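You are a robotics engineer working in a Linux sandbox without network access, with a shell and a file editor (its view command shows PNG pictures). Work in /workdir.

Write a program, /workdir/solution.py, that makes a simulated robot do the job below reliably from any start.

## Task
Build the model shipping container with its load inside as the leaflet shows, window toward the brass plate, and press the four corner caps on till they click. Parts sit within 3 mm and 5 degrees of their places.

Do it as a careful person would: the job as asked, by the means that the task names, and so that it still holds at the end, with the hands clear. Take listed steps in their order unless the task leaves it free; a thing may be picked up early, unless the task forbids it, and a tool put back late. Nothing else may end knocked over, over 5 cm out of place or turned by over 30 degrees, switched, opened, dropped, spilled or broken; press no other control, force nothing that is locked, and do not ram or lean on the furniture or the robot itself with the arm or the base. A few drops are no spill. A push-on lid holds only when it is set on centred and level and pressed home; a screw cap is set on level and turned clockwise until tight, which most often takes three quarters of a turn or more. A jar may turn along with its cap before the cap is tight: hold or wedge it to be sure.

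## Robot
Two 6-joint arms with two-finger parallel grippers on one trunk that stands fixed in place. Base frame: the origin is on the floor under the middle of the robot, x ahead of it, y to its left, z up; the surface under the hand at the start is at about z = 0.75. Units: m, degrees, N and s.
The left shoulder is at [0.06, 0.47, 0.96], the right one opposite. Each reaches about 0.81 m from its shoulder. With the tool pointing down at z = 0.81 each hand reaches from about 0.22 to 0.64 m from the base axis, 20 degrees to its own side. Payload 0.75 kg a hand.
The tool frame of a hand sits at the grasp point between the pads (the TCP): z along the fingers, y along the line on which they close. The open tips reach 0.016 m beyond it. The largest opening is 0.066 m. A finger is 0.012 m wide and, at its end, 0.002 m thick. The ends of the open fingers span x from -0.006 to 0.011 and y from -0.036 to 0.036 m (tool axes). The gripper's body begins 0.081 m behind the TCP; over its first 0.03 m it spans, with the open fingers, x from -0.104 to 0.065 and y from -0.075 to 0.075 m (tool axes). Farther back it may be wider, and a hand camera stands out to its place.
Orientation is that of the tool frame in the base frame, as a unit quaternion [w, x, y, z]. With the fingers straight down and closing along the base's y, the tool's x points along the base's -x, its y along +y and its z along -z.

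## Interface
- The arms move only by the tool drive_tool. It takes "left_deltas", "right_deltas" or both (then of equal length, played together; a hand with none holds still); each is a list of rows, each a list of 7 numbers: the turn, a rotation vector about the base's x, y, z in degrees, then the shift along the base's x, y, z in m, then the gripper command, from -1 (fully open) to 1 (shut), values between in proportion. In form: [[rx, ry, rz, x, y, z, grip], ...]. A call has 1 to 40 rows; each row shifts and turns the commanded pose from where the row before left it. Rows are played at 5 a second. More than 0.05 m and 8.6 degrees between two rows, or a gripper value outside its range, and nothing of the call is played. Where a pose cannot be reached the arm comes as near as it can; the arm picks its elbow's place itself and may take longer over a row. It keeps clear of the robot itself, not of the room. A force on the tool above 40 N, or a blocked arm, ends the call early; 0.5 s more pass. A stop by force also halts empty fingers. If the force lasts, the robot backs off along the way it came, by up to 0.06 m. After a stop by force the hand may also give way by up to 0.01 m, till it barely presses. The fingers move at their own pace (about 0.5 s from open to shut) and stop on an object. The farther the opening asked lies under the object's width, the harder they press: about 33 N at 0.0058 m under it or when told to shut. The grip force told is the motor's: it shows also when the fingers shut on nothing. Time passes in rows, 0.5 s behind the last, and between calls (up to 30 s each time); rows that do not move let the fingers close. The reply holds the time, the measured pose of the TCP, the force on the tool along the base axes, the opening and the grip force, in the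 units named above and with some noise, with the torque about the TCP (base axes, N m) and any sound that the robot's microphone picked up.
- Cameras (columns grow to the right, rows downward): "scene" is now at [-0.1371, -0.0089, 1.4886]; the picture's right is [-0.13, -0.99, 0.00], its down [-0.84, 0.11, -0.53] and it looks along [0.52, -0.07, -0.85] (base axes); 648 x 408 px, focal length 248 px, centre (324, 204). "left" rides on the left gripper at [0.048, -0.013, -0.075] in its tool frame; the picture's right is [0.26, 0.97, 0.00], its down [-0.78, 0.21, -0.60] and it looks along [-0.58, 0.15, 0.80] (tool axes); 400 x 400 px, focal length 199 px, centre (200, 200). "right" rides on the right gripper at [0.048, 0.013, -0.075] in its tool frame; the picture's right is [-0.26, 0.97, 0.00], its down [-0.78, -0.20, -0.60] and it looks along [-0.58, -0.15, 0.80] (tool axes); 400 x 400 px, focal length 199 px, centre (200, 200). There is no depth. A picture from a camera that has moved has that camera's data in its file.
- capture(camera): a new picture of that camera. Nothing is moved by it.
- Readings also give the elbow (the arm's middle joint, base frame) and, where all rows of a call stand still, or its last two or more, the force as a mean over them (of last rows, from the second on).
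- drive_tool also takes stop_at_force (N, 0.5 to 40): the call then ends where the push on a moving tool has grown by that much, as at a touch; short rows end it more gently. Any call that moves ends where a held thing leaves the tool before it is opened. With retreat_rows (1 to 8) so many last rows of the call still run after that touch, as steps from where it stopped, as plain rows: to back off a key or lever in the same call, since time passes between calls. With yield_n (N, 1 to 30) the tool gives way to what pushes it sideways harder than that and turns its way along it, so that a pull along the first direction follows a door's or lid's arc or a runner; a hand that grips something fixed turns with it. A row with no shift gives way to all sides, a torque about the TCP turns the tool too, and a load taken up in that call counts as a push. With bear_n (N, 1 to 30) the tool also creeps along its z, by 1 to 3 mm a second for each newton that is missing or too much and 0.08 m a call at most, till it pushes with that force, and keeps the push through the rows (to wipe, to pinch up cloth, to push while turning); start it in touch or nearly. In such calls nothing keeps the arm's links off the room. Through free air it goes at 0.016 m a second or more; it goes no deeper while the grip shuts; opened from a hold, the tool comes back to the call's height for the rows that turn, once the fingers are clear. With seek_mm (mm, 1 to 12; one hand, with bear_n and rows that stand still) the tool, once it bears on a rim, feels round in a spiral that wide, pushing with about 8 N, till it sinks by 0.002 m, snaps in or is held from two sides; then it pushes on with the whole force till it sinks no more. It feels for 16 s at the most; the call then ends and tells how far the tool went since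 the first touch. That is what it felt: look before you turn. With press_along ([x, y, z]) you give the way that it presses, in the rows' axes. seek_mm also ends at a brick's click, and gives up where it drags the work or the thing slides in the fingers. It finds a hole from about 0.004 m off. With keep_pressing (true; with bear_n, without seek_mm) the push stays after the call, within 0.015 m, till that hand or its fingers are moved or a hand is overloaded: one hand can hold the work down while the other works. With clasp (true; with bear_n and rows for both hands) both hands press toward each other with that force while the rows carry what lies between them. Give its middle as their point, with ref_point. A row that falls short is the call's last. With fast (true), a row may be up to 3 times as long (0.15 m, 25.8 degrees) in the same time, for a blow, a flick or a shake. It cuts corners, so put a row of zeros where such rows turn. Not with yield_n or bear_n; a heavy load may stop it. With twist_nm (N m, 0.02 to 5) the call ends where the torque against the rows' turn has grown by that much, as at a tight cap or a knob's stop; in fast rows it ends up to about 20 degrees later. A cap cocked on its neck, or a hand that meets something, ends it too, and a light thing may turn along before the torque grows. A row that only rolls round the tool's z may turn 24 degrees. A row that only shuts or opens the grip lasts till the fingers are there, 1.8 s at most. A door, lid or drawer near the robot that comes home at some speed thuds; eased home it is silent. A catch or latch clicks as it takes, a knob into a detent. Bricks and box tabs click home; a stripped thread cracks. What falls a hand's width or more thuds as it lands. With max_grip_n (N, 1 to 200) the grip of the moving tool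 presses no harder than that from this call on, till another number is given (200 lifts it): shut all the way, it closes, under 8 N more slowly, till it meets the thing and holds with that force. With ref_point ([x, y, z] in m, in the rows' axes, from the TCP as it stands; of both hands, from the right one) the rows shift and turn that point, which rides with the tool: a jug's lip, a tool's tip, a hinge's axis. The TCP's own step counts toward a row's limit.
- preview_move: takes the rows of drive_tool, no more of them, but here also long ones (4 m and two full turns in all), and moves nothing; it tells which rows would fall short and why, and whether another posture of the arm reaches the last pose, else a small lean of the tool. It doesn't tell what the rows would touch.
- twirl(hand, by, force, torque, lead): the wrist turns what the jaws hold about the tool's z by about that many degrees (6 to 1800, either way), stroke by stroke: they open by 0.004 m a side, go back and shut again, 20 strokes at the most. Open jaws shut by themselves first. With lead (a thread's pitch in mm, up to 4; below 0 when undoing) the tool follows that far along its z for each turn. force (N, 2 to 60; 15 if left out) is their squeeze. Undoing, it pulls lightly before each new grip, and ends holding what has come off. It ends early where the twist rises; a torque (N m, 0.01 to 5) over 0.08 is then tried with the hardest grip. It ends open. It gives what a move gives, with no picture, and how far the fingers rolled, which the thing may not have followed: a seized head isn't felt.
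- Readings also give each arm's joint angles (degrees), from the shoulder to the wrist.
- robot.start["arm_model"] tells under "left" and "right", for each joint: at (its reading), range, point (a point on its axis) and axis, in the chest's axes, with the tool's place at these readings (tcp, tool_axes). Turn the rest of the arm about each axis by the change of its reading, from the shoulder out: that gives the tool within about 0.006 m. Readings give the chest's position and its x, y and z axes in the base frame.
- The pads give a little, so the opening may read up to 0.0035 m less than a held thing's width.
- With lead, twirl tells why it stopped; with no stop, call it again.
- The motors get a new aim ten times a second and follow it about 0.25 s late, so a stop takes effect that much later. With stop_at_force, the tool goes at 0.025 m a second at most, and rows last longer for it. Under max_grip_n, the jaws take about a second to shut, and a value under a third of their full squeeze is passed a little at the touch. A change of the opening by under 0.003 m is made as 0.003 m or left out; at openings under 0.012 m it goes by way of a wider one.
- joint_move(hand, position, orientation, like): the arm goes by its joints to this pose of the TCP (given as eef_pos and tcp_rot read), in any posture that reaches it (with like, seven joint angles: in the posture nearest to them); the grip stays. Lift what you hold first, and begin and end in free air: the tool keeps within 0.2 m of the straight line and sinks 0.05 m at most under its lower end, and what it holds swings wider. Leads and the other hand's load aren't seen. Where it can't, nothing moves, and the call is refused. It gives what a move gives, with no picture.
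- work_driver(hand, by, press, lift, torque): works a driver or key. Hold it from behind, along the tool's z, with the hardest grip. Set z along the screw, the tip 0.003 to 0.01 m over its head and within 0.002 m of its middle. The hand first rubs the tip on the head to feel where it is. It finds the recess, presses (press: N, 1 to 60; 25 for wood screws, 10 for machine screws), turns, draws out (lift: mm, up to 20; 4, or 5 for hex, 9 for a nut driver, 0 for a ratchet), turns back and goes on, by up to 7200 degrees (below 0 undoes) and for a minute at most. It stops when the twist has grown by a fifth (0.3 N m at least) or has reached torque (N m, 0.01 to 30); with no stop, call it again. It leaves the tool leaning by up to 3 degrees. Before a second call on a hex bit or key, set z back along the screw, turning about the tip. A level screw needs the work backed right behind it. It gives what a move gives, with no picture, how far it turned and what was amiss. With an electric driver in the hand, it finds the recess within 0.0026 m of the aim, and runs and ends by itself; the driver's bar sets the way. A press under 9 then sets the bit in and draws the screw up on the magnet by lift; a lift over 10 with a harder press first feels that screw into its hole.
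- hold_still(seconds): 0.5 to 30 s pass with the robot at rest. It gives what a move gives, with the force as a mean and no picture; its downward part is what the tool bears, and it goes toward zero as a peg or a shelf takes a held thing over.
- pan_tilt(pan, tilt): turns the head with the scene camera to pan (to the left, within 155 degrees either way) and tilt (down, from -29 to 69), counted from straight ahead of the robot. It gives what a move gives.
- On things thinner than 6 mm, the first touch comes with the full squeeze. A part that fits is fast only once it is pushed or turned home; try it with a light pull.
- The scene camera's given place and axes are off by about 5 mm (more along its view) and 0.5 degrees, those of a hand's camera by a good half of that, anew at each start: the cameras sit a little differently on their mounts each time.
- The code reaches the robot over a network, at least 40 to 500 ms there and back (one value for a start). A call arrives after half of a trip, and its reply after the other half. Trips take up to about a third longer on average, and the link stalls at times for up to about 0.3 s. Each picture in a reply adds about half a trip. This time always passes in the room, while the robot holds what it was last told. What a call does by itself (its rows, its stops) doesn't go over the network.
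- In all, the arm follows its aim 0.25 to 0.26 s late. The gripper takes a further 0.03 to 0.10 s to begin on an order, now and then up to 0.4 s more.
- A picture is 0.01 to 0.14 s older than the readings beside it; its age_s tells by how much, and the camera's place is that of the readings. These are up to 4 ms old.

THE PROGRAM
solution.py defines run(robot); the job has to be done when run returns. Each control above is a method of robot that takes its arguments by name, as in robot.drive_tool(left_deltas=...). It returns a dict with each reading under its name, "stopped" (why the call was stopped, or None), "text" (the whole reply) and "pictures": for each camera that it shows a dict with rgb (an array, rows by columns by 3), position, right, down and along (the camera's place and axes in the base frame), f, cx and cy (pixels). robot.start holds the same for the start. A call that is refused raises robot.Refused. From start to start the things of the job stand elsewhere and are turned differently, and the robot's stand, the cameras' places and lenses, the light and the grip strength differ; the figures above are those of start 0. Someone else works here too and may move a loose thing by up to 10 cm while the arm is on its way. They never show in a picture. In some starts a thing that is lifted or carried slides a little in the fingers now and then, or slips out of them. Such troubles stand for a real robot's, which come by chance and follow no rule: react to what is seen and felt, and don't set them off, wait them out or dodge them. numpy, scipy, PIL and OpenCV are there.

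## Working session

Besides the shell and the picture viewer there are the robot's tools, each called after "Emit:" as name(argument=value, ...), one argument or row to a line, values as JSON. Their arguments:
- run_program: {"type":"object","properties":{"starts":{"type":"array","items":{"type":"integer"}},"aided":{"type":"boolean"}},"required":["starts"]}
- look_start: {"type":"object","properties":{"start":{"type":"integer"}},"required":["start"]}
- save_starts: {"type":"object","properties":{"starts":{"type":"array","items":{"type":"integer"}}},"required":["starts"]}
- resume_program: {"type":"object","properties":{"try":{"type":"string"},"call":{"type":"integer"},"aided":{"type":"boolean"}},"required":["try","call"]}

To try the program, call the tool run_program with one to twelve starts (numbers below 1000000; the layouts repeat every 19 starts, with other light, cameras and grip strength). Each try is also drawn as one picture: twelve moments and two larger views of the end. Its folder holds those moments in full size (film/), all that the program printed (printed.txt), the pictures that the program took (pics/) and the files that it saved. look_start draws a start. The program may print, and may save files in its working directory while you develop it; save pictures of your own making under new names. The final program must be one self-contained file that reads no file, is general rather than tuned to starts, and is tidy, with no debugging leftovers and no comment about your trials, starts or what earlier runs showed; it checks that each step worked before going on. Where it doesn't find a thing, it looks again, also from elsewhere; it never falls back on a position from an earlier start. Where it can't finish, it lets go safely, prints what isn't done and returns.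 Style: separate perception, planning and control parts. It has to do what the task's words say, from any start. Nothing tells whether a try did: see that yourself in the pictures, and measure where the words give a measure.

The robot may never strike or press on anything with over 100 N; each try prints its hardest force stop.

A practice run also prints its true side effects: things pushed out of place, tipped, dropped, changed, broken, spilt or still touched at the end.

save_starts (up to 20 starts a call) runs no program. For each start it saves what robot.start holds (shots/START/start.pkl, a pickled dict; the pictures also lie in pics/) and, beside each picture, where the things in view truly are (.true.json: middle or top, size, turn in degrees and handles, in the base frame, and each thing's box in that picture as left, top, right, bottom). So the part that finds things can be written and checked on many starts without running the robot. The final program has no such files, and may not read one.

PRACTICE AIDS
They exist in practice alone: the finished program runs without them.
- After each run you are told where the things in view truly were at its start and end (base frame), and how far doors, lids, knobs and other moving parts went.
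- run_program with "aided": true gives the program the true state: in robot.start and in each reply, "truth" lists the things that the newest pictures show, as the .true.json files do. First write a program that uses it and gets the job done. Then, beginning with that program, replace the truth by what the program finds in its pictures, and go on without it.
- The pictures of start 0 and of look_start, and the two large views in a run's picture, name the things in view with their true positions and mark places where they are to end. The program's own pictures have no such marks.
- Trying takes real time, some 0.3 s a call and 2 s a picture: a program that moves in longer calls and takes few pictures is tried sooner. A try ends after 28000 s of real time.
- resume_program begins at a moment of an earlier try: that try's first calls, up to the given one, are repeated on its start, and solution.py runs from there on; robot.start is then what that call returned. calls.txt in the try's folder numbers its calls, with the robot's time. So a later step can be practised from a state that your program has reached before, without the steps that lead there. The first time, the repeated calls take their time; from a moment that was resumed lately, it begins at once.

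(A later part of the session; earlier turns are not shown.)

```bash
cd /workdir && cat tools.py explib.py fit0.py a6.py a7.py
```

```text
import pickle, json, numpy as np, cv2
def load(s): return pickle.load(open(f'/workdir/shots/{s}/start.pkl','rb'))
def truth(s):
    out=[]
    for c in ('scene','left','right'):
        for t in json.load(open(f'/workdir/shots/{s}/pics/000_{c}.true.json'))['things']:
            if not any(o['name']==t['name'] and o['centre']==t['centre'] for o in out): out.append(t)
    return out
def save(name, rgb): cv2.imwrite(f'/workdir/tmp/{name}.png', rgb[...,::-1])
def up(im,k,inter=cv2.INTER_CUBIC): return cv2.resize(im,None,fx=k,fy=k,interpolation=inter)
def caps(run):
    L=pickle.load(open(f'/workdir/runs/{run}/log.pkl','rb'))
    return [dict(r['pictures'][t[1]],cam=t[1],tag=r.get('tag'),state=r['state']) for t,r in L if t[0]=='cap' and t[1]!='scene']
def gam(im,g=.6): return (255*(im/255.)**g).astype(np.uint8)
def grid(ims,nc):
    ims=list(ims)
    while len(ims)%nc: ims.append(ims[0]*0)
    return np.vstack([np.hstack(ims[i:i+nc]) for i in range(0,len(ims),nc)])
def crop(im,x,y,r,size=400):
    M=np.array([[size/2/r,0,size/2-(x+.5)*size/2/r-.5+size/4/r],[0,size/2/r,size/2-(y+.5)*size/2/r-.5+size/4/r]])
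    return cv2.warpAffine(im,M,(size,size),flags=cv2.INTER_CUBIC)
import numpy as np, pickle, json, time, os
from scipy.spatial.transform import Rotation as Rot
def qrot(q): return Rot.from_quat([q[1],q[2],q[3],q[0]]).as_matrix()
DOWN=np.array([[-1,0,0],[0,1,0],[0,0,-1.]])
def Rz(a): return Rot.from_euler('z',a,degrees=True).as_matrix()
def Ry(a): return Rot.from_euler('y',a,degrees=True).as_matrix()
def Rx(a): return Rot.from_euler('x',a,degrees=True).as_matrix()
SIDE={'left':1,'right':-1}
L1=np.hypot(.3,.06); A1=np.degrees(np.arctan2(.3,.06)); L2=.3; L3=.2
def fk(h,q):
    s=SIDE[h]
    R=Rz(-s*q[0]); p=np.array([.06,.47*s,.96])
    R=R@Ry(q[1]); p=p+R@[.06,0,.3]
    R=R@Ry(q[2]-90); p=p+R@[.3,0,0]
    R=R@Rx(-s*q[3])@Ry(q[4])@Rx(-s*q[5]); p=p+R@[L3,0,0]
    return p,R@Ry(90)
def ik(h,p,R,near=None):
    s=SIDE[h]; w=np.array(p)-L3*R[:,2]-[.06,.47*s,.96]
    d=np.linalg.norm(w)
    if d>0.603 or d<0.15: return None
    q0=-s*np.degrees(np.arctan2(w[1],w[0])); el=np.degrees(np.arctan2(w[2],np.hypot(w[0],w[1])))
    a=np.degrees(np.arccos((L1**2+d*d-L2**2)/(2*L1*d))); b=np.degrees(np.arccos((d*d-L1**2-L2**2)/(2*L1*L2)))
    q1=A1-el-a; q2=b+90-A1
    M=(Rz(-s*q0)@Ry(q1+q2-90)).T@R@Ry(-90)
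    e=Rot.from_matrix(M).as_euler('XYX',degrees=True)
    return np.array([q0,q1,q2,-s*e[0],e[1],-s*e[2]])
def tool(az,tilt,roll=0):
    "fingers lean toward azimuth az by tilt; roll 0 = camera on the near/lower side"
    return Rz(az)@Ry(-tilt)@DOWN@Rz(roll)
class Bot:
    def __init__(s,robot):
        s.r=robot; s.last=robot.start; s.log=[('start',robot.start)]
        s.grip={'left':-1,'right':-1}
        s.cmd={h:s.pose(h) for h in SIDE}
    def pose(s,h): return np.array(s.last[h+'_eef_pos']),qrot(s.last[h+'_tcp_rot'])
    def q(s,h): return np.delete(s.last[h+'_joint angles'],2)
    def note(s,tag,r):
        if 'left_eef_pos' in r: s.last=r
        s.log.append((tag,r)); return r
    def play(s,h,poses,hold=0,quiet=False,**k):
        rows=[]; p0,R0=s.cmd[h]
        for p,R in poses:
            rows.append([*map(float,Rot.from_matrix(R@R0.T).as_rotvec(degrees=True)),*map(float,p-p0),s.grip[h]]); p0,R0=p,R
        rows+=[[0,0,0,0,0,0,s.grip[h]]]*hold
        for i in range(0,len(rows),40):
            r=s.r.drive_tool(**{h+'_deltas':rows[i:i+40]},**k)
            s.note(('go',h,p0,R0),r)
            if r['stopped']: break
        s.cmd[h]=(p0,R0)
        p1,R1=s.pose(h)
        odd=[l for l in r['text'].split('\n') if not l.startswith(('left_','right_','clock','chest','head','left joints','right joints'))]
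        if not quiet or odd or r['stopped']: print('go',h,np.round(p0,4),'err',np.round((p1-p0)*1000,1),np.round(Rot.from_matrix(R1@R0.T).as_rotvec(degrees=True),1),r['stopped'],r[h+'_contact_force'],r[h+'_gripper_width'],odd)
        return r
    def go(s,h,p,R=None,step=0.04,astep=7,**k):
        p0,R0=s.cmd[h]; R=R0 if R is None else R
        dp=np.array(p)-p0; rv=Rot.from_matrix(R@R0.T).as_rotvec(degrees=True)
        n=int(max(1,np.ceil(np.linalg.norm(dp)/step),np.ceil(np.linalg.norm(rv)/astep)))
        return s.play(h,[(p0+dp*i/n,Rot.from_rotvec(rv*i/n,degrees=True).as_matrix()@R0) for i in range(1,n+1)],**k)
    def jgo(s,h,p,R,**k):
        qa=ik(h,*s.cmd[h]); qb=ik(h,p,R)
        if qb is None or abs(qb[5])>172 or abs(qb[3])>172 or qb[4]>124 or qb[4]<12: print('unreachable',h,p,qb); return None
        if qa is None: qa=s.q(h)
        n=int(np.abs(qb-qa).sum()/7)+1
        while True:
            P=[s.cmd[h]]+[fk(h,qa+(qb-qa)*i/n) for i in range(1,n+1)]
            if all(np.linalg.norm(a[0]-b[0])<.045 and Rot.from_matrix(a[1]@b[1].T).magnitude()<np.radians(8) for a,b in zip(P,P[1:])): break
            n+=1
        return s.play(h,P[1:],**k)
    def cap(s,c):
        r=s.r.capture(camera=c); r=dict(r); r['state']=s.last
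        return s.note(('cap',c),r)
    def dump(s):
        pickle.dump(s.log,open('log.pkl','wb'))
CAM={'left':np.array([.048,-.013,-.075]),'right':np.array([.048,.013,-.075])}
ALONG={'left':np.array([-.58,.15,.8]),'right':np.array([-.58,-.15,.8])}
def quat(R):
    x,y,z,w=Rot.from_matrix(R).as_quat(); return [float(w),float(x),float(y),float(z)]
OFF={'right':np.array([1.32,.49,-.6,-3.42,-.21,-2.9]),'left':np.array([.41,.13,-.28,-1.21,.11,-2.0])}
def true(h,p,R): return fk(h,ik(h,p,R)-OFF[h])
def jm(b,h,p,R):
    q=ik(h,p,R)
    r=b.note(('go',h,np.array(p),R),b.r.joint_move(hand=h,position=list(map(float,p)),orientation=quat(R),like=list(map(float,np.insert(q,2,0))))); b.cmd[h]=(np.array(p),R)
    return r
import numpy as np, cv2
from scipy.spatial.transform import Rotation as Rot
def rv(v): return cv2.Rodrigues(np.asarray(v,float))[0]
def box(hx,hy,z0,z1,x=0,y=0,m=1): return (x-hx,x+hx,y-hy,y+hy,z0,z1,m)
def edges_of(boxes):
    "boxes applied in order; material 0 cuts. returns grid coords, and edges as index tuples; solids as index boxes"
    B=np.array(boxes,float)
    G=[np.unique(np.round(B[:,2*a:2*a+2],7)) for a in range(3)]
    V=np.zeros([len(g)+1 for g in G],int)
    for b in B:
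        ix=[np.searchsorted(G[a],np.round(b[2*a:2*a+2],7))+1 for a in range(3)]
        V[ix[0][0]:ix[0][1],ix[1][0]:ix[1][1],ix[2][0]:ix[2][1]]=b[6]
    E=[]
    for a in range(3):
        u,v=(a+1)%3,(a+2)%3
        W=V.transpose(a,u,v)
        for i in range(len(G[u])):
            for j in range(len(G[v])):
                run=None
                for k in range(1,len(G[a])+1):
                    c=W[k,i:i+2,j:j+2]; n=(c>0).sum()
                    e=n in(1,3) or (n==2 and len(set(c[c>0]))==2)
                    key=tuple(c.ravel()) if e else None
                    if run and run[0]!=key:
                        p=np.zeros((2,3)); p[:,u]=G[u][i]; p[:,v]=G[v][j]; p[:,a]=G[a][run[1]-1],G[a][k-1]; E.append(p); run=None
                    if key and not run: run=(key,k)
    S=[]; O=V>0
    for i,j,k in np.argwhere(O):
        if not O[i,j,k]: continue
        hi=[i+1,j+1,k+1]
        for a in (2,1,0):
            while True:
                t=list(hi); t[a]+=1
                if not O[i:t[0],j:t[1],k:t[2]].all(): break
                hi=t
        O[i:hi[0],j:hi[1],k:hi[2]]=False
        S.append([[G[0][i-1],G[1][j-1],G[2][k-1]],[G[0][hi[0]-1],G[1][hi[1]-1],G[2][hi[2]-1]]])
    return np.array(E),np.array(S)
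def sample(E,step,counts=None):
    if counts is None: counts=np.maximum(1,(np.linalg.norm(E[:,1]-E[:,0],axis=1)/step).astype(int))
    P=[];D=[];I=[]
    for i,(e,n) in enumerate(zip(E,counts)):
        t=(np.arange(n)+.5)/n; P.append(e[0]+t[:,None]*(e[1]-e[0])); d=e[1]-e[0]; D.append(np.tile(d/np.linalg.norm(d),(n,1))); I.append(np.full(n,i))
    return np.vstack(P),np.vstack(D),np.concatenate(I),counts
def hidden(eye,P,S,eps=2e-4):
    d=P-eye; d[np.abs(d)<1e-12]=1e-12
    t0=(S[None,:,0]-eye)/d[:,None]; t1=(S[None,:,1]-eye)/d[:,None]
    a=np.minimum(t0,t1).max(2); b=np.minimum(np.maximum(t0,t1).min(2),1)
    return ((b-np.maximum(a,0))*np.linalg.norm(d,axis=1)[:,None]>eps*.1).any(1)
FM={}
def finger_mask(cam):
    m=np.zeros((400,400),np.uint8)
    cv2.fillPoly(m,[np.array([[0,245],[135,173],[148,190],[110,385],[95,400],[0,400]]),np.array([[263,140],[400,150],[400,385],[365,360],[263,165]])],1)
    return m if cam=='right' else m[:,::-1].copy()
class View:
    def __init__(s,c):
        s.c=c; s.im=cv2.GaussianBlur(np.sqrt(c['rgb'].astype(np.float32)/255),(0,0),.5); s.f=c['f']; s.k=np.array([c['cx'],c['cy']])-.5
        R=np.array([c['right'],c['down'],c['along']]).T; s.R0=Rot.from_matrix(R).as_matrix(); s.p0=np.array(c['position'],float)
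        s.R=s.R0.copy(); s.p=s.p0.copy(); s.mask=finger_mask(c['cam']) if c['cam']!='scene' else np.zeros(c['rgb'].shape[:2],np.uint8)
    def proj(s,W):
        X=(W-s.p)@s.R; return s.f*X[:,:2]/np.maximum(X[:,2:],1e-3)+s.k,X[:,2]
    def points(s,P,D,S,R,p):
        W=P@R.T+p; u,z=s.proj(W); u2,_=s.proj(W+1e-4*D@R.T); t=u2-u; L=np.linalg.norm(t,axis=1); t/=L[:,None]+1e-12
        h,w=s.mask.shape
        ok=(z>.02)&(u>3).all(1)&(u[:,0]<w-4)&(u[:,1]<h-4)&(L>.25*1e-4*s.f/z)
        i=np.flatnonzero(ok); i=i[s.mask[u[i,1].astype(int),u[i,0].astype(int)]==0]
        i=i[~hidden((s.p-p)@R,P[i],S)]
        return i,u[i],np.c_[-t[i,1],t[i,0]]
    def profile(s,u,n,r,st=.5):
        k=np.arange(-r-st,r+st*1.5,st); t=np.c_[n[:,1],-n[:,0]]; acc=0
        for o in (-1,0,1):
            q=((u+o*t)[:,None]+k[None,:,None]*n[:,None]).astype(np.float32)
            acc=acc+cv2.remap(s.im,q[...,0],q[...,1],cv2.INTER_CUBIC,borderMode=cv2.BORDER_REPLICATE)/3
        return k[1:-1],np.linalg.norm(acc[:,2:]-acc[:,:-2],axis=2)/(2*st)
    def match(s,u,n,r):
        k,g=s.profile(u,n,r+1)
        pk=(g[:,1:-1]>=g[:,:-2])&(g[:,1:-1]>g[:,2:])
        sc=np.where(pk,np.minimum(g[:,1:-1],.08)*np.exp(-.5*(k[1:-1]/(r*.6))**2),0); j=sc.argmax(1)+1; a=np.arange(len(u))
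        y0,y1,y2=g[a,j-1],g[a,j],g[a,j+1]
        off=k[j]+.5*np.clip(.5*(y0-y2)/np.minimum(y0-2*y1+y2,-1e-9),-.5,.5)
        return off,np.where(sc.max(1)>0,np.clip((y1-.012)/.03,0,1),0)
    def field(s):
        gx=cv2.Sobel(s.im,-1,1,0)/8; gy=cv2.Sobel(s.im,-1,0,1)/8
        a=(gx*gx-gy*gy).sum(2); b=2*(gx*gy).sum(2); m=np.sqrt(np.hypot(a,b)); w=np.clip(m/.04,0,1)/(m*m+1e-9)
        return a*w*(s.mask==0),b*w*(s.mask==0)
    def coarse(s,P,D,S,R,p,rng=30):
        A,B=[cv2.GaussianBlur(x,(0,0),1.5) for x in s.field()]; A=np.pad(A,rng); B=np.pad(B,rng); best=(-9,)
        R0=s.R
        for roll in np.radians(np.arange(-6,6.1,1.5)):
            s.R=R0@rv([0,0,roll]); i,u,n=s.points(P,D,S,R,p)
            if len(i)<10: continue
            u=np.round(u).astype(int); sc=0
            for (x,y),(a,b) in zip(u,n): sc=sc+A[y:y+2*rng+1,x:x+2*rng+1]*(a*a-b*b)+B[y:y+2*rng+1,x:x+2*rng+1]*(2*a*b)
            y,x=np.unravel_index(sc.argmax(),sc.shape)
            if sc.max()/len(i)>best[0]: best=(sc.max()/len(i),s.R@rv([(y-rng)/s.f,-(x-rng)/s.f,0]))
        s.R=best[1] if len(best)>1 else R0
    def refine(s,P,D,S,R,p,rs=(10,8,6,5,4,3,3,2,2,2)):
        for r in rs:
            i,u,n=s.points(P,D,S,R,p)
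            if len(i)<15: return 0,0,0
            off,w=s.match(u,n,r); W=P[i]@R.T+p; X=(W-s.p)@s.R
            g=np.c_[n,-(n*X[:,:2]).sum(1)/X[:,2]]*s.f/X[:,2:]
            J=np.c_[np.cross(g,X),-g]; w2=w/(1+(off/(r*.25))**2)
            dx=np.linalg.solve(J.T@(J*w2[:,None])+np.diag([300]*3+[3e4]*3)*r/2,J.T@(w2*off))
            s.p=s.p+s.R@dx[3:]; s.R=s.R@rv(dx[:3])
        return len(i),(w*(abs(off)<.7)).mean(),np.median(abs(off[w>.5]))
    def draw(s,items,k=3):
        im=cv2.resize((255*(s.c['rgb']/255)**.7).astype(np.uint8),None,fx=k,fy=k,interpolation=cv2.INTER_CUBIC)
        for it in items:
            i,u,n=s.points(*it)
            for x,y in (u+.5)*k-.5: cv2.circle(im,(int(x*16+.5),int(y*16+.5)),12,(255,0,255),-1,cv2.LINE_AA,4)
        return im
def plinth(g):
    b=[box(g['bx'],g['by'],0,g['bz']),box(g['fx'],g['fy'],g['bz'],g['fz'],m=2)]
    for x in (-1,0,1): b.append(box(g['ph'],g['ph'],g['pz'],g['fz'],x*g['pp'],g['py'],0))
    for x in (-1,1):
        for y in (-1,1): b+=[box(g['rh'],g['rh'],g['fz'],g['rz'],x*g['rx'],y*g['ry'],3)]
    return b
from explib import *; from tools import *
def camR(h):
    s=SIDE[h]; return Rot.from_matrix(np.array([[.2563*s,.9666,0],[-.776,.2058*s,-.596],[-.576,.1528*s,.803]]).T).as_matrix()
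CP={h:np.array([.0483,-.013*SIDE[h],-.0746]) for h in SIDE}
CAL={'right':np.array([1.32,0.49,-0.6,-3.42,-0.21,-2.24,1.4,-1.31,3.28,0.1,0.09,-0.82]),'left':np.array([0.41,0.13,-0.28,-1.21,0.11,-2.46,-0.16,3.55,1.7,-0.12,-0.16,-0.5])}
def toolpose(h,st):
    a=CAL[h]; return fk(h,ik(h,np.array(st[h+'_eef_pos']),qrot(st[h+'_tcp_rot']))+a[:6])
def mount(h):
    a=CAL[h]; return CP[h]+a[6:9]/1000,Rot.from_rotvec(a[9:12],degrees=True).as_matrix()@camR(h)
def rect(c,Rr,pr,ax,val,u0,u1,z0,z1,k=4):
    u,z=np.meshgrid(np.arange(u0,u1,1/k),np.arange(z0,z1,1/k)); P=np.zeros(u.shape+(3,)); P[...,ax]=val; P[...,1-ax]=u; P[...,2]=z
    X=(P/1000-pr)@Rr; m=(199*X[...,:2]/np.maximum(X[...,2:],1e-4)+199.4).astype(np.float32)
    im=cv2.remap(gam(c['rgb'],.45),m[...,0],m[...,1],cv2.INTER_CUBIC)
    for t in range(u0,u1,10):
        for w in range(z0,z1,10): cv2.circle(im,((t-u0)*k,(w-z0)*k),3 if t==0 or w==0 else 1,(255,0,0),-1)
    return im
if __name__=='__main__':
    C=caps('008_start13'); ims=[]
    for i,ax,val in ((0,0,-.005),(4,0,5),(2,1,33),(5,1,-33),(5,1,0)):
        c=C[i]; pt,Rt=toolpose('right',c['state']); m,Rm=mount('right'); pc=pt+Rt@m; Rc=Rt@Rm
        pl,Rl=toolpose('left',c['state']); pr=Rl.T@(pc-pl); print(pr)
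        if ax==1: val=abs(val)*np.sign(pr[1])
        ims.append(rect(c,Rl.T@Rc,pr,ax,val,-120,100,-230,30,2))
    save('a',grid(ims,5))
    C=caps('006_start13'); m,Rm=mount('right'); ims=[]
    for i,w in ((0,66),(1,49.9),(2,33.1)):
        ims.append(rect(C[i],Rm,m,1,-w/2,-40,40,-80,30,6))
    save('b',grid(ims,3))
from a6 import *
C=caps('005_start13')
for h in SIDE:
    A=[]
    for c in C:
        if c['cam']!=h: continue
        st=c['state']; Rt=qrot(st[h+'_tcp_rot']); M=Rt.T@np.array([c['right'],c['down'],c['along']]).T
        A.append(np.r_[Rt.T@(c['position']-np.array(st[h+'_eef_pos']))*1000,Rot.from_matrix(M).as_rotvec(degrees=True)])
    print(h,np.round(np.mean(A,0),3),np.round(np.std(A,0),3))
def plane(c,z,x0,x1,y0,y1,k,T=np.eye(4)):
    h=c['cam']; pt,Rt=toolpose(h,c['state']); m,Rm=mount(h); pc=pt+Rt@m; Rc=Rt@Rm
    x,y=np.meshgrid(np.arange(x0,x1,1/k),np.arange(y0,y1,1/k)); P=np.stack([x,y,z+0*x],-1)/1000@T[:3,:3].T+T[:3,3]
    X=(P-pc)@Rc; m=(199*X[...,:2]/np.maximum(X[...,2:],1e-4)+199.4).astype(np.float32)
    im=cv2.remap(gam(c['rgb'],.6),m[...,0],m[...,1],cv2.INTER_CUBIC)
    for t in range(x0,x1,10):
        for w in range(y0,y1,10):
            if k>2 or (t%50==0 and w%50==0): cv2.circle(im,(int((t-x0)*k),int((w-y0)*k)),3 if t==0 or w==0 else 1,(255,0,255),-1)
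    return im
def TT(p,R): T=np.eye(4); T[:3,:3]=R; T[:3,3]=p; return T
if __name__=='__main__':
    a=[plane(C[i],12,-200,200,-200,200,1.25,TT([.5,-.35,.75],np.eye(3))) for i in (3,6,30,34)]
    b=[plane(C[i],12,-200,200,-200,200,1.25,TT([.5,.25,.75],np.eye(3))) for i in (82,96,97,98)]
    save('a',grid(a+b,4))
    T=TT([.611,.233,.762],Rz(-1))
    ims=[plane(C[82],z,-130,130,-60,60,3,T) for z in (4,20)]
    ims+=[plane(C[36],-2,-130,130,-10,110,3,TT([.5095,-.275,.754],Rz(-90)@Rx(90))),plane(C[40],2,-130,130,-10,110,3,TT([.5595,-.35,.754],Rz(-90)@Rx(90)))]
    ims+=[plane(C[41],2,-130,130,-10,110,3,TT([.5595,-.35,.754],Rz(-90)@Rx(90))),plane(C[84],2,-130,130,-10,110,3,TT([.4575,.156,.754],Rz(-93)@Rx(90)))]
    save('b',grid(ims,2))
```

```bash
cd /workdir && head -c 6000 tmp/all.txt; ls runs; ls shots/0 shots/0/pics; cat shots/0/pics/000_scene.true.json | head -60
```

```text
--- 0 [-7.2, 58.3] [-0.1371 -0.0089  1.4886] 247.5 199.0 199.0 [-0.0001, 0.0, 0.96]
    model plinth [0.552, -0.051, 0.811] [0.27, 0.132, 0.122] -96.0 0
    model pallet [0.372, 0.29, 0.77] [0.05, 0.05, 0.016] -28.0 0
    model pallet [0.356, 0.107, 0.766] [0.05, 0.05, 0.016] 1.0 19
    model pallet [0.437, -0.262, 0.77] [0.05, 0.05, 0.016] -90.0 0
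    model fruit bin [0.345, 0.206, 0.778] [0.044, 0.044, 0.033] -118.0 0
    model fruit bin [0.437, -0.35, 0.778] [0.044, 0.044, 0.033] -90.0 0
    model marble block [0.462, -0.421, 0.785] [0.036, 0.036, 0.046] -88.0 0
    model drum [0.376, -0.243, 0.786] [0.036, 0.036, 0.048] -4.0 0
    corner post [0.458, 0.358, 0.804] [0.018, 0.018, 0.085] -90.0 0
    corner post [0.508, -0.453, 0.804] [0.018, 0.018, 0.085] -90.0 0
    corner post [0.458, 0.305, 0.804] [0.018, 0.018, 0.085] -90.0 0
    corner post [0.507, -0.383, 0.804] [0.018, 0.018, 0.085] -90.0 0
    long ribbed wall [0.607, -0.353, 0.796] [0.215, 0.004, 0.084] -90.0 0
    short ribbed wall [0.458, 0.17, 0.796] [0.075, 0.004, 0.084] -90.0 0
    door panel [0.507, -0.278, 0.796] [0.075, 0.004, 0.084] -90.0 0
    window panel [0.557, -0.353, 0.796] [0.215, 0.004, 0.084] -90.0 0
--- 1 [-10.7, 45.2] [-0.1248 -0.0156  1.5063] 283.8 199.0 199.0 [-0.0, -0.0, 0.96]
    model plinth [0.491, -0.066, 0.811] [0.27, 0.132, 0.122] 5.0 0
    model pallet [0.404, 0.358, 0.77] [0.05, 0.05, 0.016] 13.0 0
    model pallet [0.352, 0.245, 0.77] [0.05, 0.05, 0.016] 51.0 0
    model pallet [0.453, -0.212, 0.768] [0.05, 0.05, 0.016] 40.0 17
    model fruit bin [0.307, 0.098, 0.766] [0.044, 0.044, 0.033] -20.0 0
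    model fruit bin [0.438, -0.346, 0.778] [0.044, 0.044, 0.033] -90.0 0
    model marble block [0.438, -0.432, 0.785] [0.036, 0.036, 0.046] -90.0 0
    model drum [0.375, -0.279, 0.786] [0.036, 0.036, 0.048] 145.0 0
    corner post [0.458, 0.358, 0.804] [0.018, 0.018, 0.085] -90.0 0
    corner post [0.508, -0.45, 0.804] [0.018, 0.018, 0.085] -90.0 0
    corner post [0.458, 0.305, 0.804] [0.018, 0.018, 0.085] -90.0 0
    corner post [0.508, -0.38, 0.804] [0.018, 0.018, 0.085] -90.0 0
    long ribbed wall [0.608, -0.35, 0.796] [0.215, 0.004, 0.084] -90.0 0
    short ribbed wall [0.458, 0.17, 0.796] [0.075, 0.004, 0.084] -90.0 0
    door panel [0.508, -0.275, 0.796] [0.075, 0.004, 0.084] -90.0 0
    window panel [0.558, -0.35, 0.796] [0.215, 0.004, 0.084] -90.0 0
--- 2 [14.2, 55.2] [-0.1353  0.0182  1.4925] 297.3 199.0 199.0 [-0.0, -0.0001, 0.9598]
    model plinth [0.5, 0.018, 0.811] [0.27, 0.132, 0.122] 22.0 0
    model pallet [0.367, 0.463, 0.768] [0.05, 0.05, 0.016] -59.0 20
    model pallet [0.333, 0.296, 0.77] [0.05, 0.05, 0.016] -171.0 0
    model pallet [0.425, -0.163, 0.77] [0.05, 0.05, 0.016] -78.0 0
    model fruit bin [0.558, 0.255, 0.778] [0.044, 0.044, 0.033] -175.0 0
    model fruit bin [0.438, -0.246, 0.778] [0.044, 0.044, 0.033] -90.0 0
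    model marble block [0.441, -0.304, 0.785] [0.036, 0.036, 0.046] 98.0 0
    model drum [0.36, -0.158, 0.786] [0.036, 0.036, 0.048] -90.0 0
    corner post [0.425, 0.443, 0.804] [0.018, 0.018, 0.085] -83.0 0
    corner post [0.508, -0.35, 0.804] [0.018, 0.018, 0.085] -90.0 0
    corner post [0.432, 0.39, 0.804] [0.018, 0.018, 0.085] -83.0 0
    corner post [0.508, -0.28, 0.804] [0.018, 0.018, 0.085] -90.0 0
    long ribbed wall [0.608, -0.25, 0.796] [0.215, 0.004, 0.084] -90.0 0
    short ribbed wall [0.449, 0.256, 0.796] [0.075, 0.004, 0.084] -83.0 0
    door panel [0.508, -0.175, 0.796] [0.075, 0.004, 0.084] -90.0 0
    window panel [0.558, -0.25, 0.796] [0.215, 0.004, 0.084] -90.0 0
--- 3 [-16.2, 54.0] [-0.1348 -0.021   1.494 ] 312.5 199.0 199.0 [-0.0001, -0.0001, 0.9601]
    model plinth [0.462, -0.141, 0.811] [0.27, 0.132, 0.122] -85.0 0
    model pallet [0.346, 0.258, 0.77] [0.05, 0.05, 0.016] -122.0 0
    model pallet [0.328, 0.154, 0.77] [0.05, 0.05, 0.016] -90.0 0
    model pallet [0.396, -0.346, 0.77] [0.05, 0.05, 0.016] -94.0 0
    model fruit bin [0.313, 0.085, 0.778] [0.044, 0.044, 0.033] 88.0 0
    model fruit bin [0.379, -0.422, 0.778] [0.044, 0.044, 0.033] 73.0 0
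    model marble block [0.396, -0.491, 0.785] [0.036, 0.036, 0.046] 24.0 0
    model drum [0.331, -0.339, 0.786] [0.036, 0.036, 0.048] -153.0 0
    corner post [0.408, 0.258, 0.804] [0.018, 0.018, 0.085] -90.0 0
    corner post [0.452, -0.543, 0.804] [0.018, 0.018, 0.085] -94.0 0
    corner post [0.408, 0.205, 0.804] [0.018, 0.018, 0.085] -90.0 0
    corner post [0.457, -0.473, 0.804] [0.018, 0.018, 0.085] -94.0 0
    long ribbed wall [0.559, -0.451, 0.796] [0.215, 0.004, 0.084] -94.0 0
    short ribbed wall [0.408, 0.07, 0.796] [0.075, 0.004, 0.084] -90.0 0
    door panel [0.464, -0.368, 0.796] [0.075, 0.004, 0.084] -94.0 0
    window panel [0.509, -0.447, 0.796] [0.215, 0.004, 0.084] -94.0 0
--- 4 [3.3, 56.2] [-0.1343  0.0042  1.4912] 324.3 199.0 199.0 [-0.0, -0.0, 0.96]
    model plinth [0.512, -0.059, 0.811] [0.27, 0.132, 0.122] -95.0 0
    model pallet [0.413, 0.346, 0.77] [0.05, 0.05, 0.016] 84.0 0
    model pallet [0.524, 0.139, 0.77] [0.05, 0.05, 0.016] 122.0 0
    model pallet [0.438, -0.258, 0.77] [0.05, 0.05, 0.016] -90.0 0
    model fruit bin [0.345, 0.151, 0.778] [0.044, 0.044, 0.033] -77.0 0
    model fruit bin [0.438, -0.346, 0.778] [0.044, 0.044, 0.033] -90.0 0
    model marble block [0.438, -0.432, 0.785] [0.036, 0.036, 0.046] -90.0 0
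    model drum [0.279, -0.245, 0.768] [0.036, 0.036, 0.048] -87.0 90
    corner post [0.463, 0.358, 0.804] [0.018, 0.018, 0.085] -94.0 0
    corner post [0.508, -0.45, 0.804] [0.018, 0.018, 0.085] -90.0 0
    corner post [0.46, 0.306, 0.804] [0.018, 0.018, 0.085] -94.0 0
    corner post [0.508, -0.38, 0.804] [0.018, 0.018, 0.085] -90.0 0
    long ribbed wall [0.608, -0.35, 0.796] [0.215, 0.004, 0.084] -90.0 0
    short ribbed wall [0.451, 0.171, 0.796] [0.075, 0.004, 0.084] -94.0 0
    door panel [0.508, -0.275, 0.796] [0.075, 0.004, 0.084] -90.0 0
    window panel [0.558, -0.35, 0.796] [0.215, 0.004, 0.084] -90.0 0
--- 5 [-5.0, 6002_start1
003_start13
004_start13
005_start13
006_start13
007_start13
008_start13
shots/0:
pics
start.pkl

shots/0/pics:
000_left.json
000_left.png
000_left.true.json
000_right.json
000_right.png
000_right.true.json
000_scene.json
000_scene.png
000_scene.true.json
{"time_s": 0.0, "things": [{"name": "model plinth", "centre": [0.552, -0.051, 0.811], "size": [0.27, 0.132, 0.122], "yaw": -96.0, "tilt": 0, "foot_top_z": [0.75, 0.872], "box": [278, 122, 349, 168]}, {"name": "model pallet", "centre": [0.372, 0.29, 0.77], "size": [0.05, 0.05, 0.016], "yaw": -28.0, "tilt": 0, "foot_top_z": [0.762, 0.778], "box": [210, 189, 231, 207]}, {"name": "model pallet", "centre": [0.356, 0.107, 0.766], "size": [0.05, 0.05, 0.016], "yaw": 1.0, "tilt": 19, "foot_top_z": [0.75, 0.782], "box": [266, 189, 282, 204]}, {"name": "model pallet", "centre": [0.437, -0.262, 0.77], "size": [0.05, 0.05, 0.016], "yaw": -90.0, "tilt": 0, "foot_top_z": [0.762, 0.778], "box": [365, 161, 381, 175]}, {"name": "model fruit bin", "centre": [0.345, 0.206, 0.778], "size": [0.044, 0.044, 0.033], "yaw": -118.0, "tilt": 0, "foot_top_z": [0.762, 0.795], "box": [234, 191, 254, 209]}, {"name":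 "model fruit bin", "centre": [0.437, -0.35, 0.778], "size": [0.044, 0.044, 0.033], "yaw": -90.0, "tilt": 0, "foot_top_z": [0.762, 0.795], "box": [388, 157, 405, 171]}, {"name": "model marble block", "centre": [0.462, -0.421, 0.785], "size": [0.036, 0.036, 0.046], "yaw": -88.0, "tilt": 0, "foot_top_z": [0.762, 0.808], "box": [405, 148, 421, 164]}, {"name": "model drum", "centre": [0.376, -0.243, 0.786], "size": [0.036, 0.036, 0.048], "yaw": -4.0, "tilt": 0, "foot_top_z": [0.762, 0.81], "box": [366, 171, 379, 187]}, {"name": "corner post", "centre": [0.458, 0.358, 0.804], "size": [0.018, 0.018, 0.085], "yaw": -90.0, "tilt": 0, "foot_top_z": [0.762, 0.847], "box": [191, 164, 207, 183]}, {"name": "corner post", "centre": [0.508, -0.453, 0.804], "size": [0.018, 0.018, 0.085], "yaw": -90.0, "tilt": 0, "foot_top_z": [0.762, 0.847], "box": [413, 133, 426, 151]}, {"name": "corner post", "centre": [0.458, 0.305, 0.804], "size": [0.018, 0.018, 0.085], "yaw": -90.0, "tilt": 0, "foot_top_z": [0.762, 0.847], "box": [207, 162, 222, 182]}, {"name": "corner post", "centre": [0.507, -0.383, 0.804], "size": [0.018, 0.018, 0.085], "yaw": -90.0, "tilt": 0, "foot_top_z": [0.762, 0.847], "box": [396, 135, 407, 155]}, {"name": "long ribbed wall", "centre": [0.607, -0.353, 0.796], "size": [0.215, 0.004, 0.084], "yaw": -90.0, "tilt": 0, "foot_top_z": [0.754, 0.838], "box": [359, 118, 415, 139]}, {"name": "short ribbed wall", "centre": [0.458, 0.17, 0.796], "size": [0.075, 0.004, 0.084], "yaw": -90.0, "tilt": 0, "foot_top_z": [0.754, 0.838], "box": [240, 161, 267, 178]}, {"name": "door panel", "centre": [0.507, -0.278, 0.796], "size": [0.075, 0.004, 0.084], "yaw": -90.0, "tilt": 0, "foot_top_z": [0.754, 0.838], "box": [363, 140, 386, 157]}, {"name": "window panel", "centre": [0.557, -0.353, 0.796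], "size": [0.215, 0.004, 0.084], "yaw": -90.0, "tilt": 0, "foot_top_z": [0.754, 0.838], "box": [362, 127, 420, 147]}]}
```

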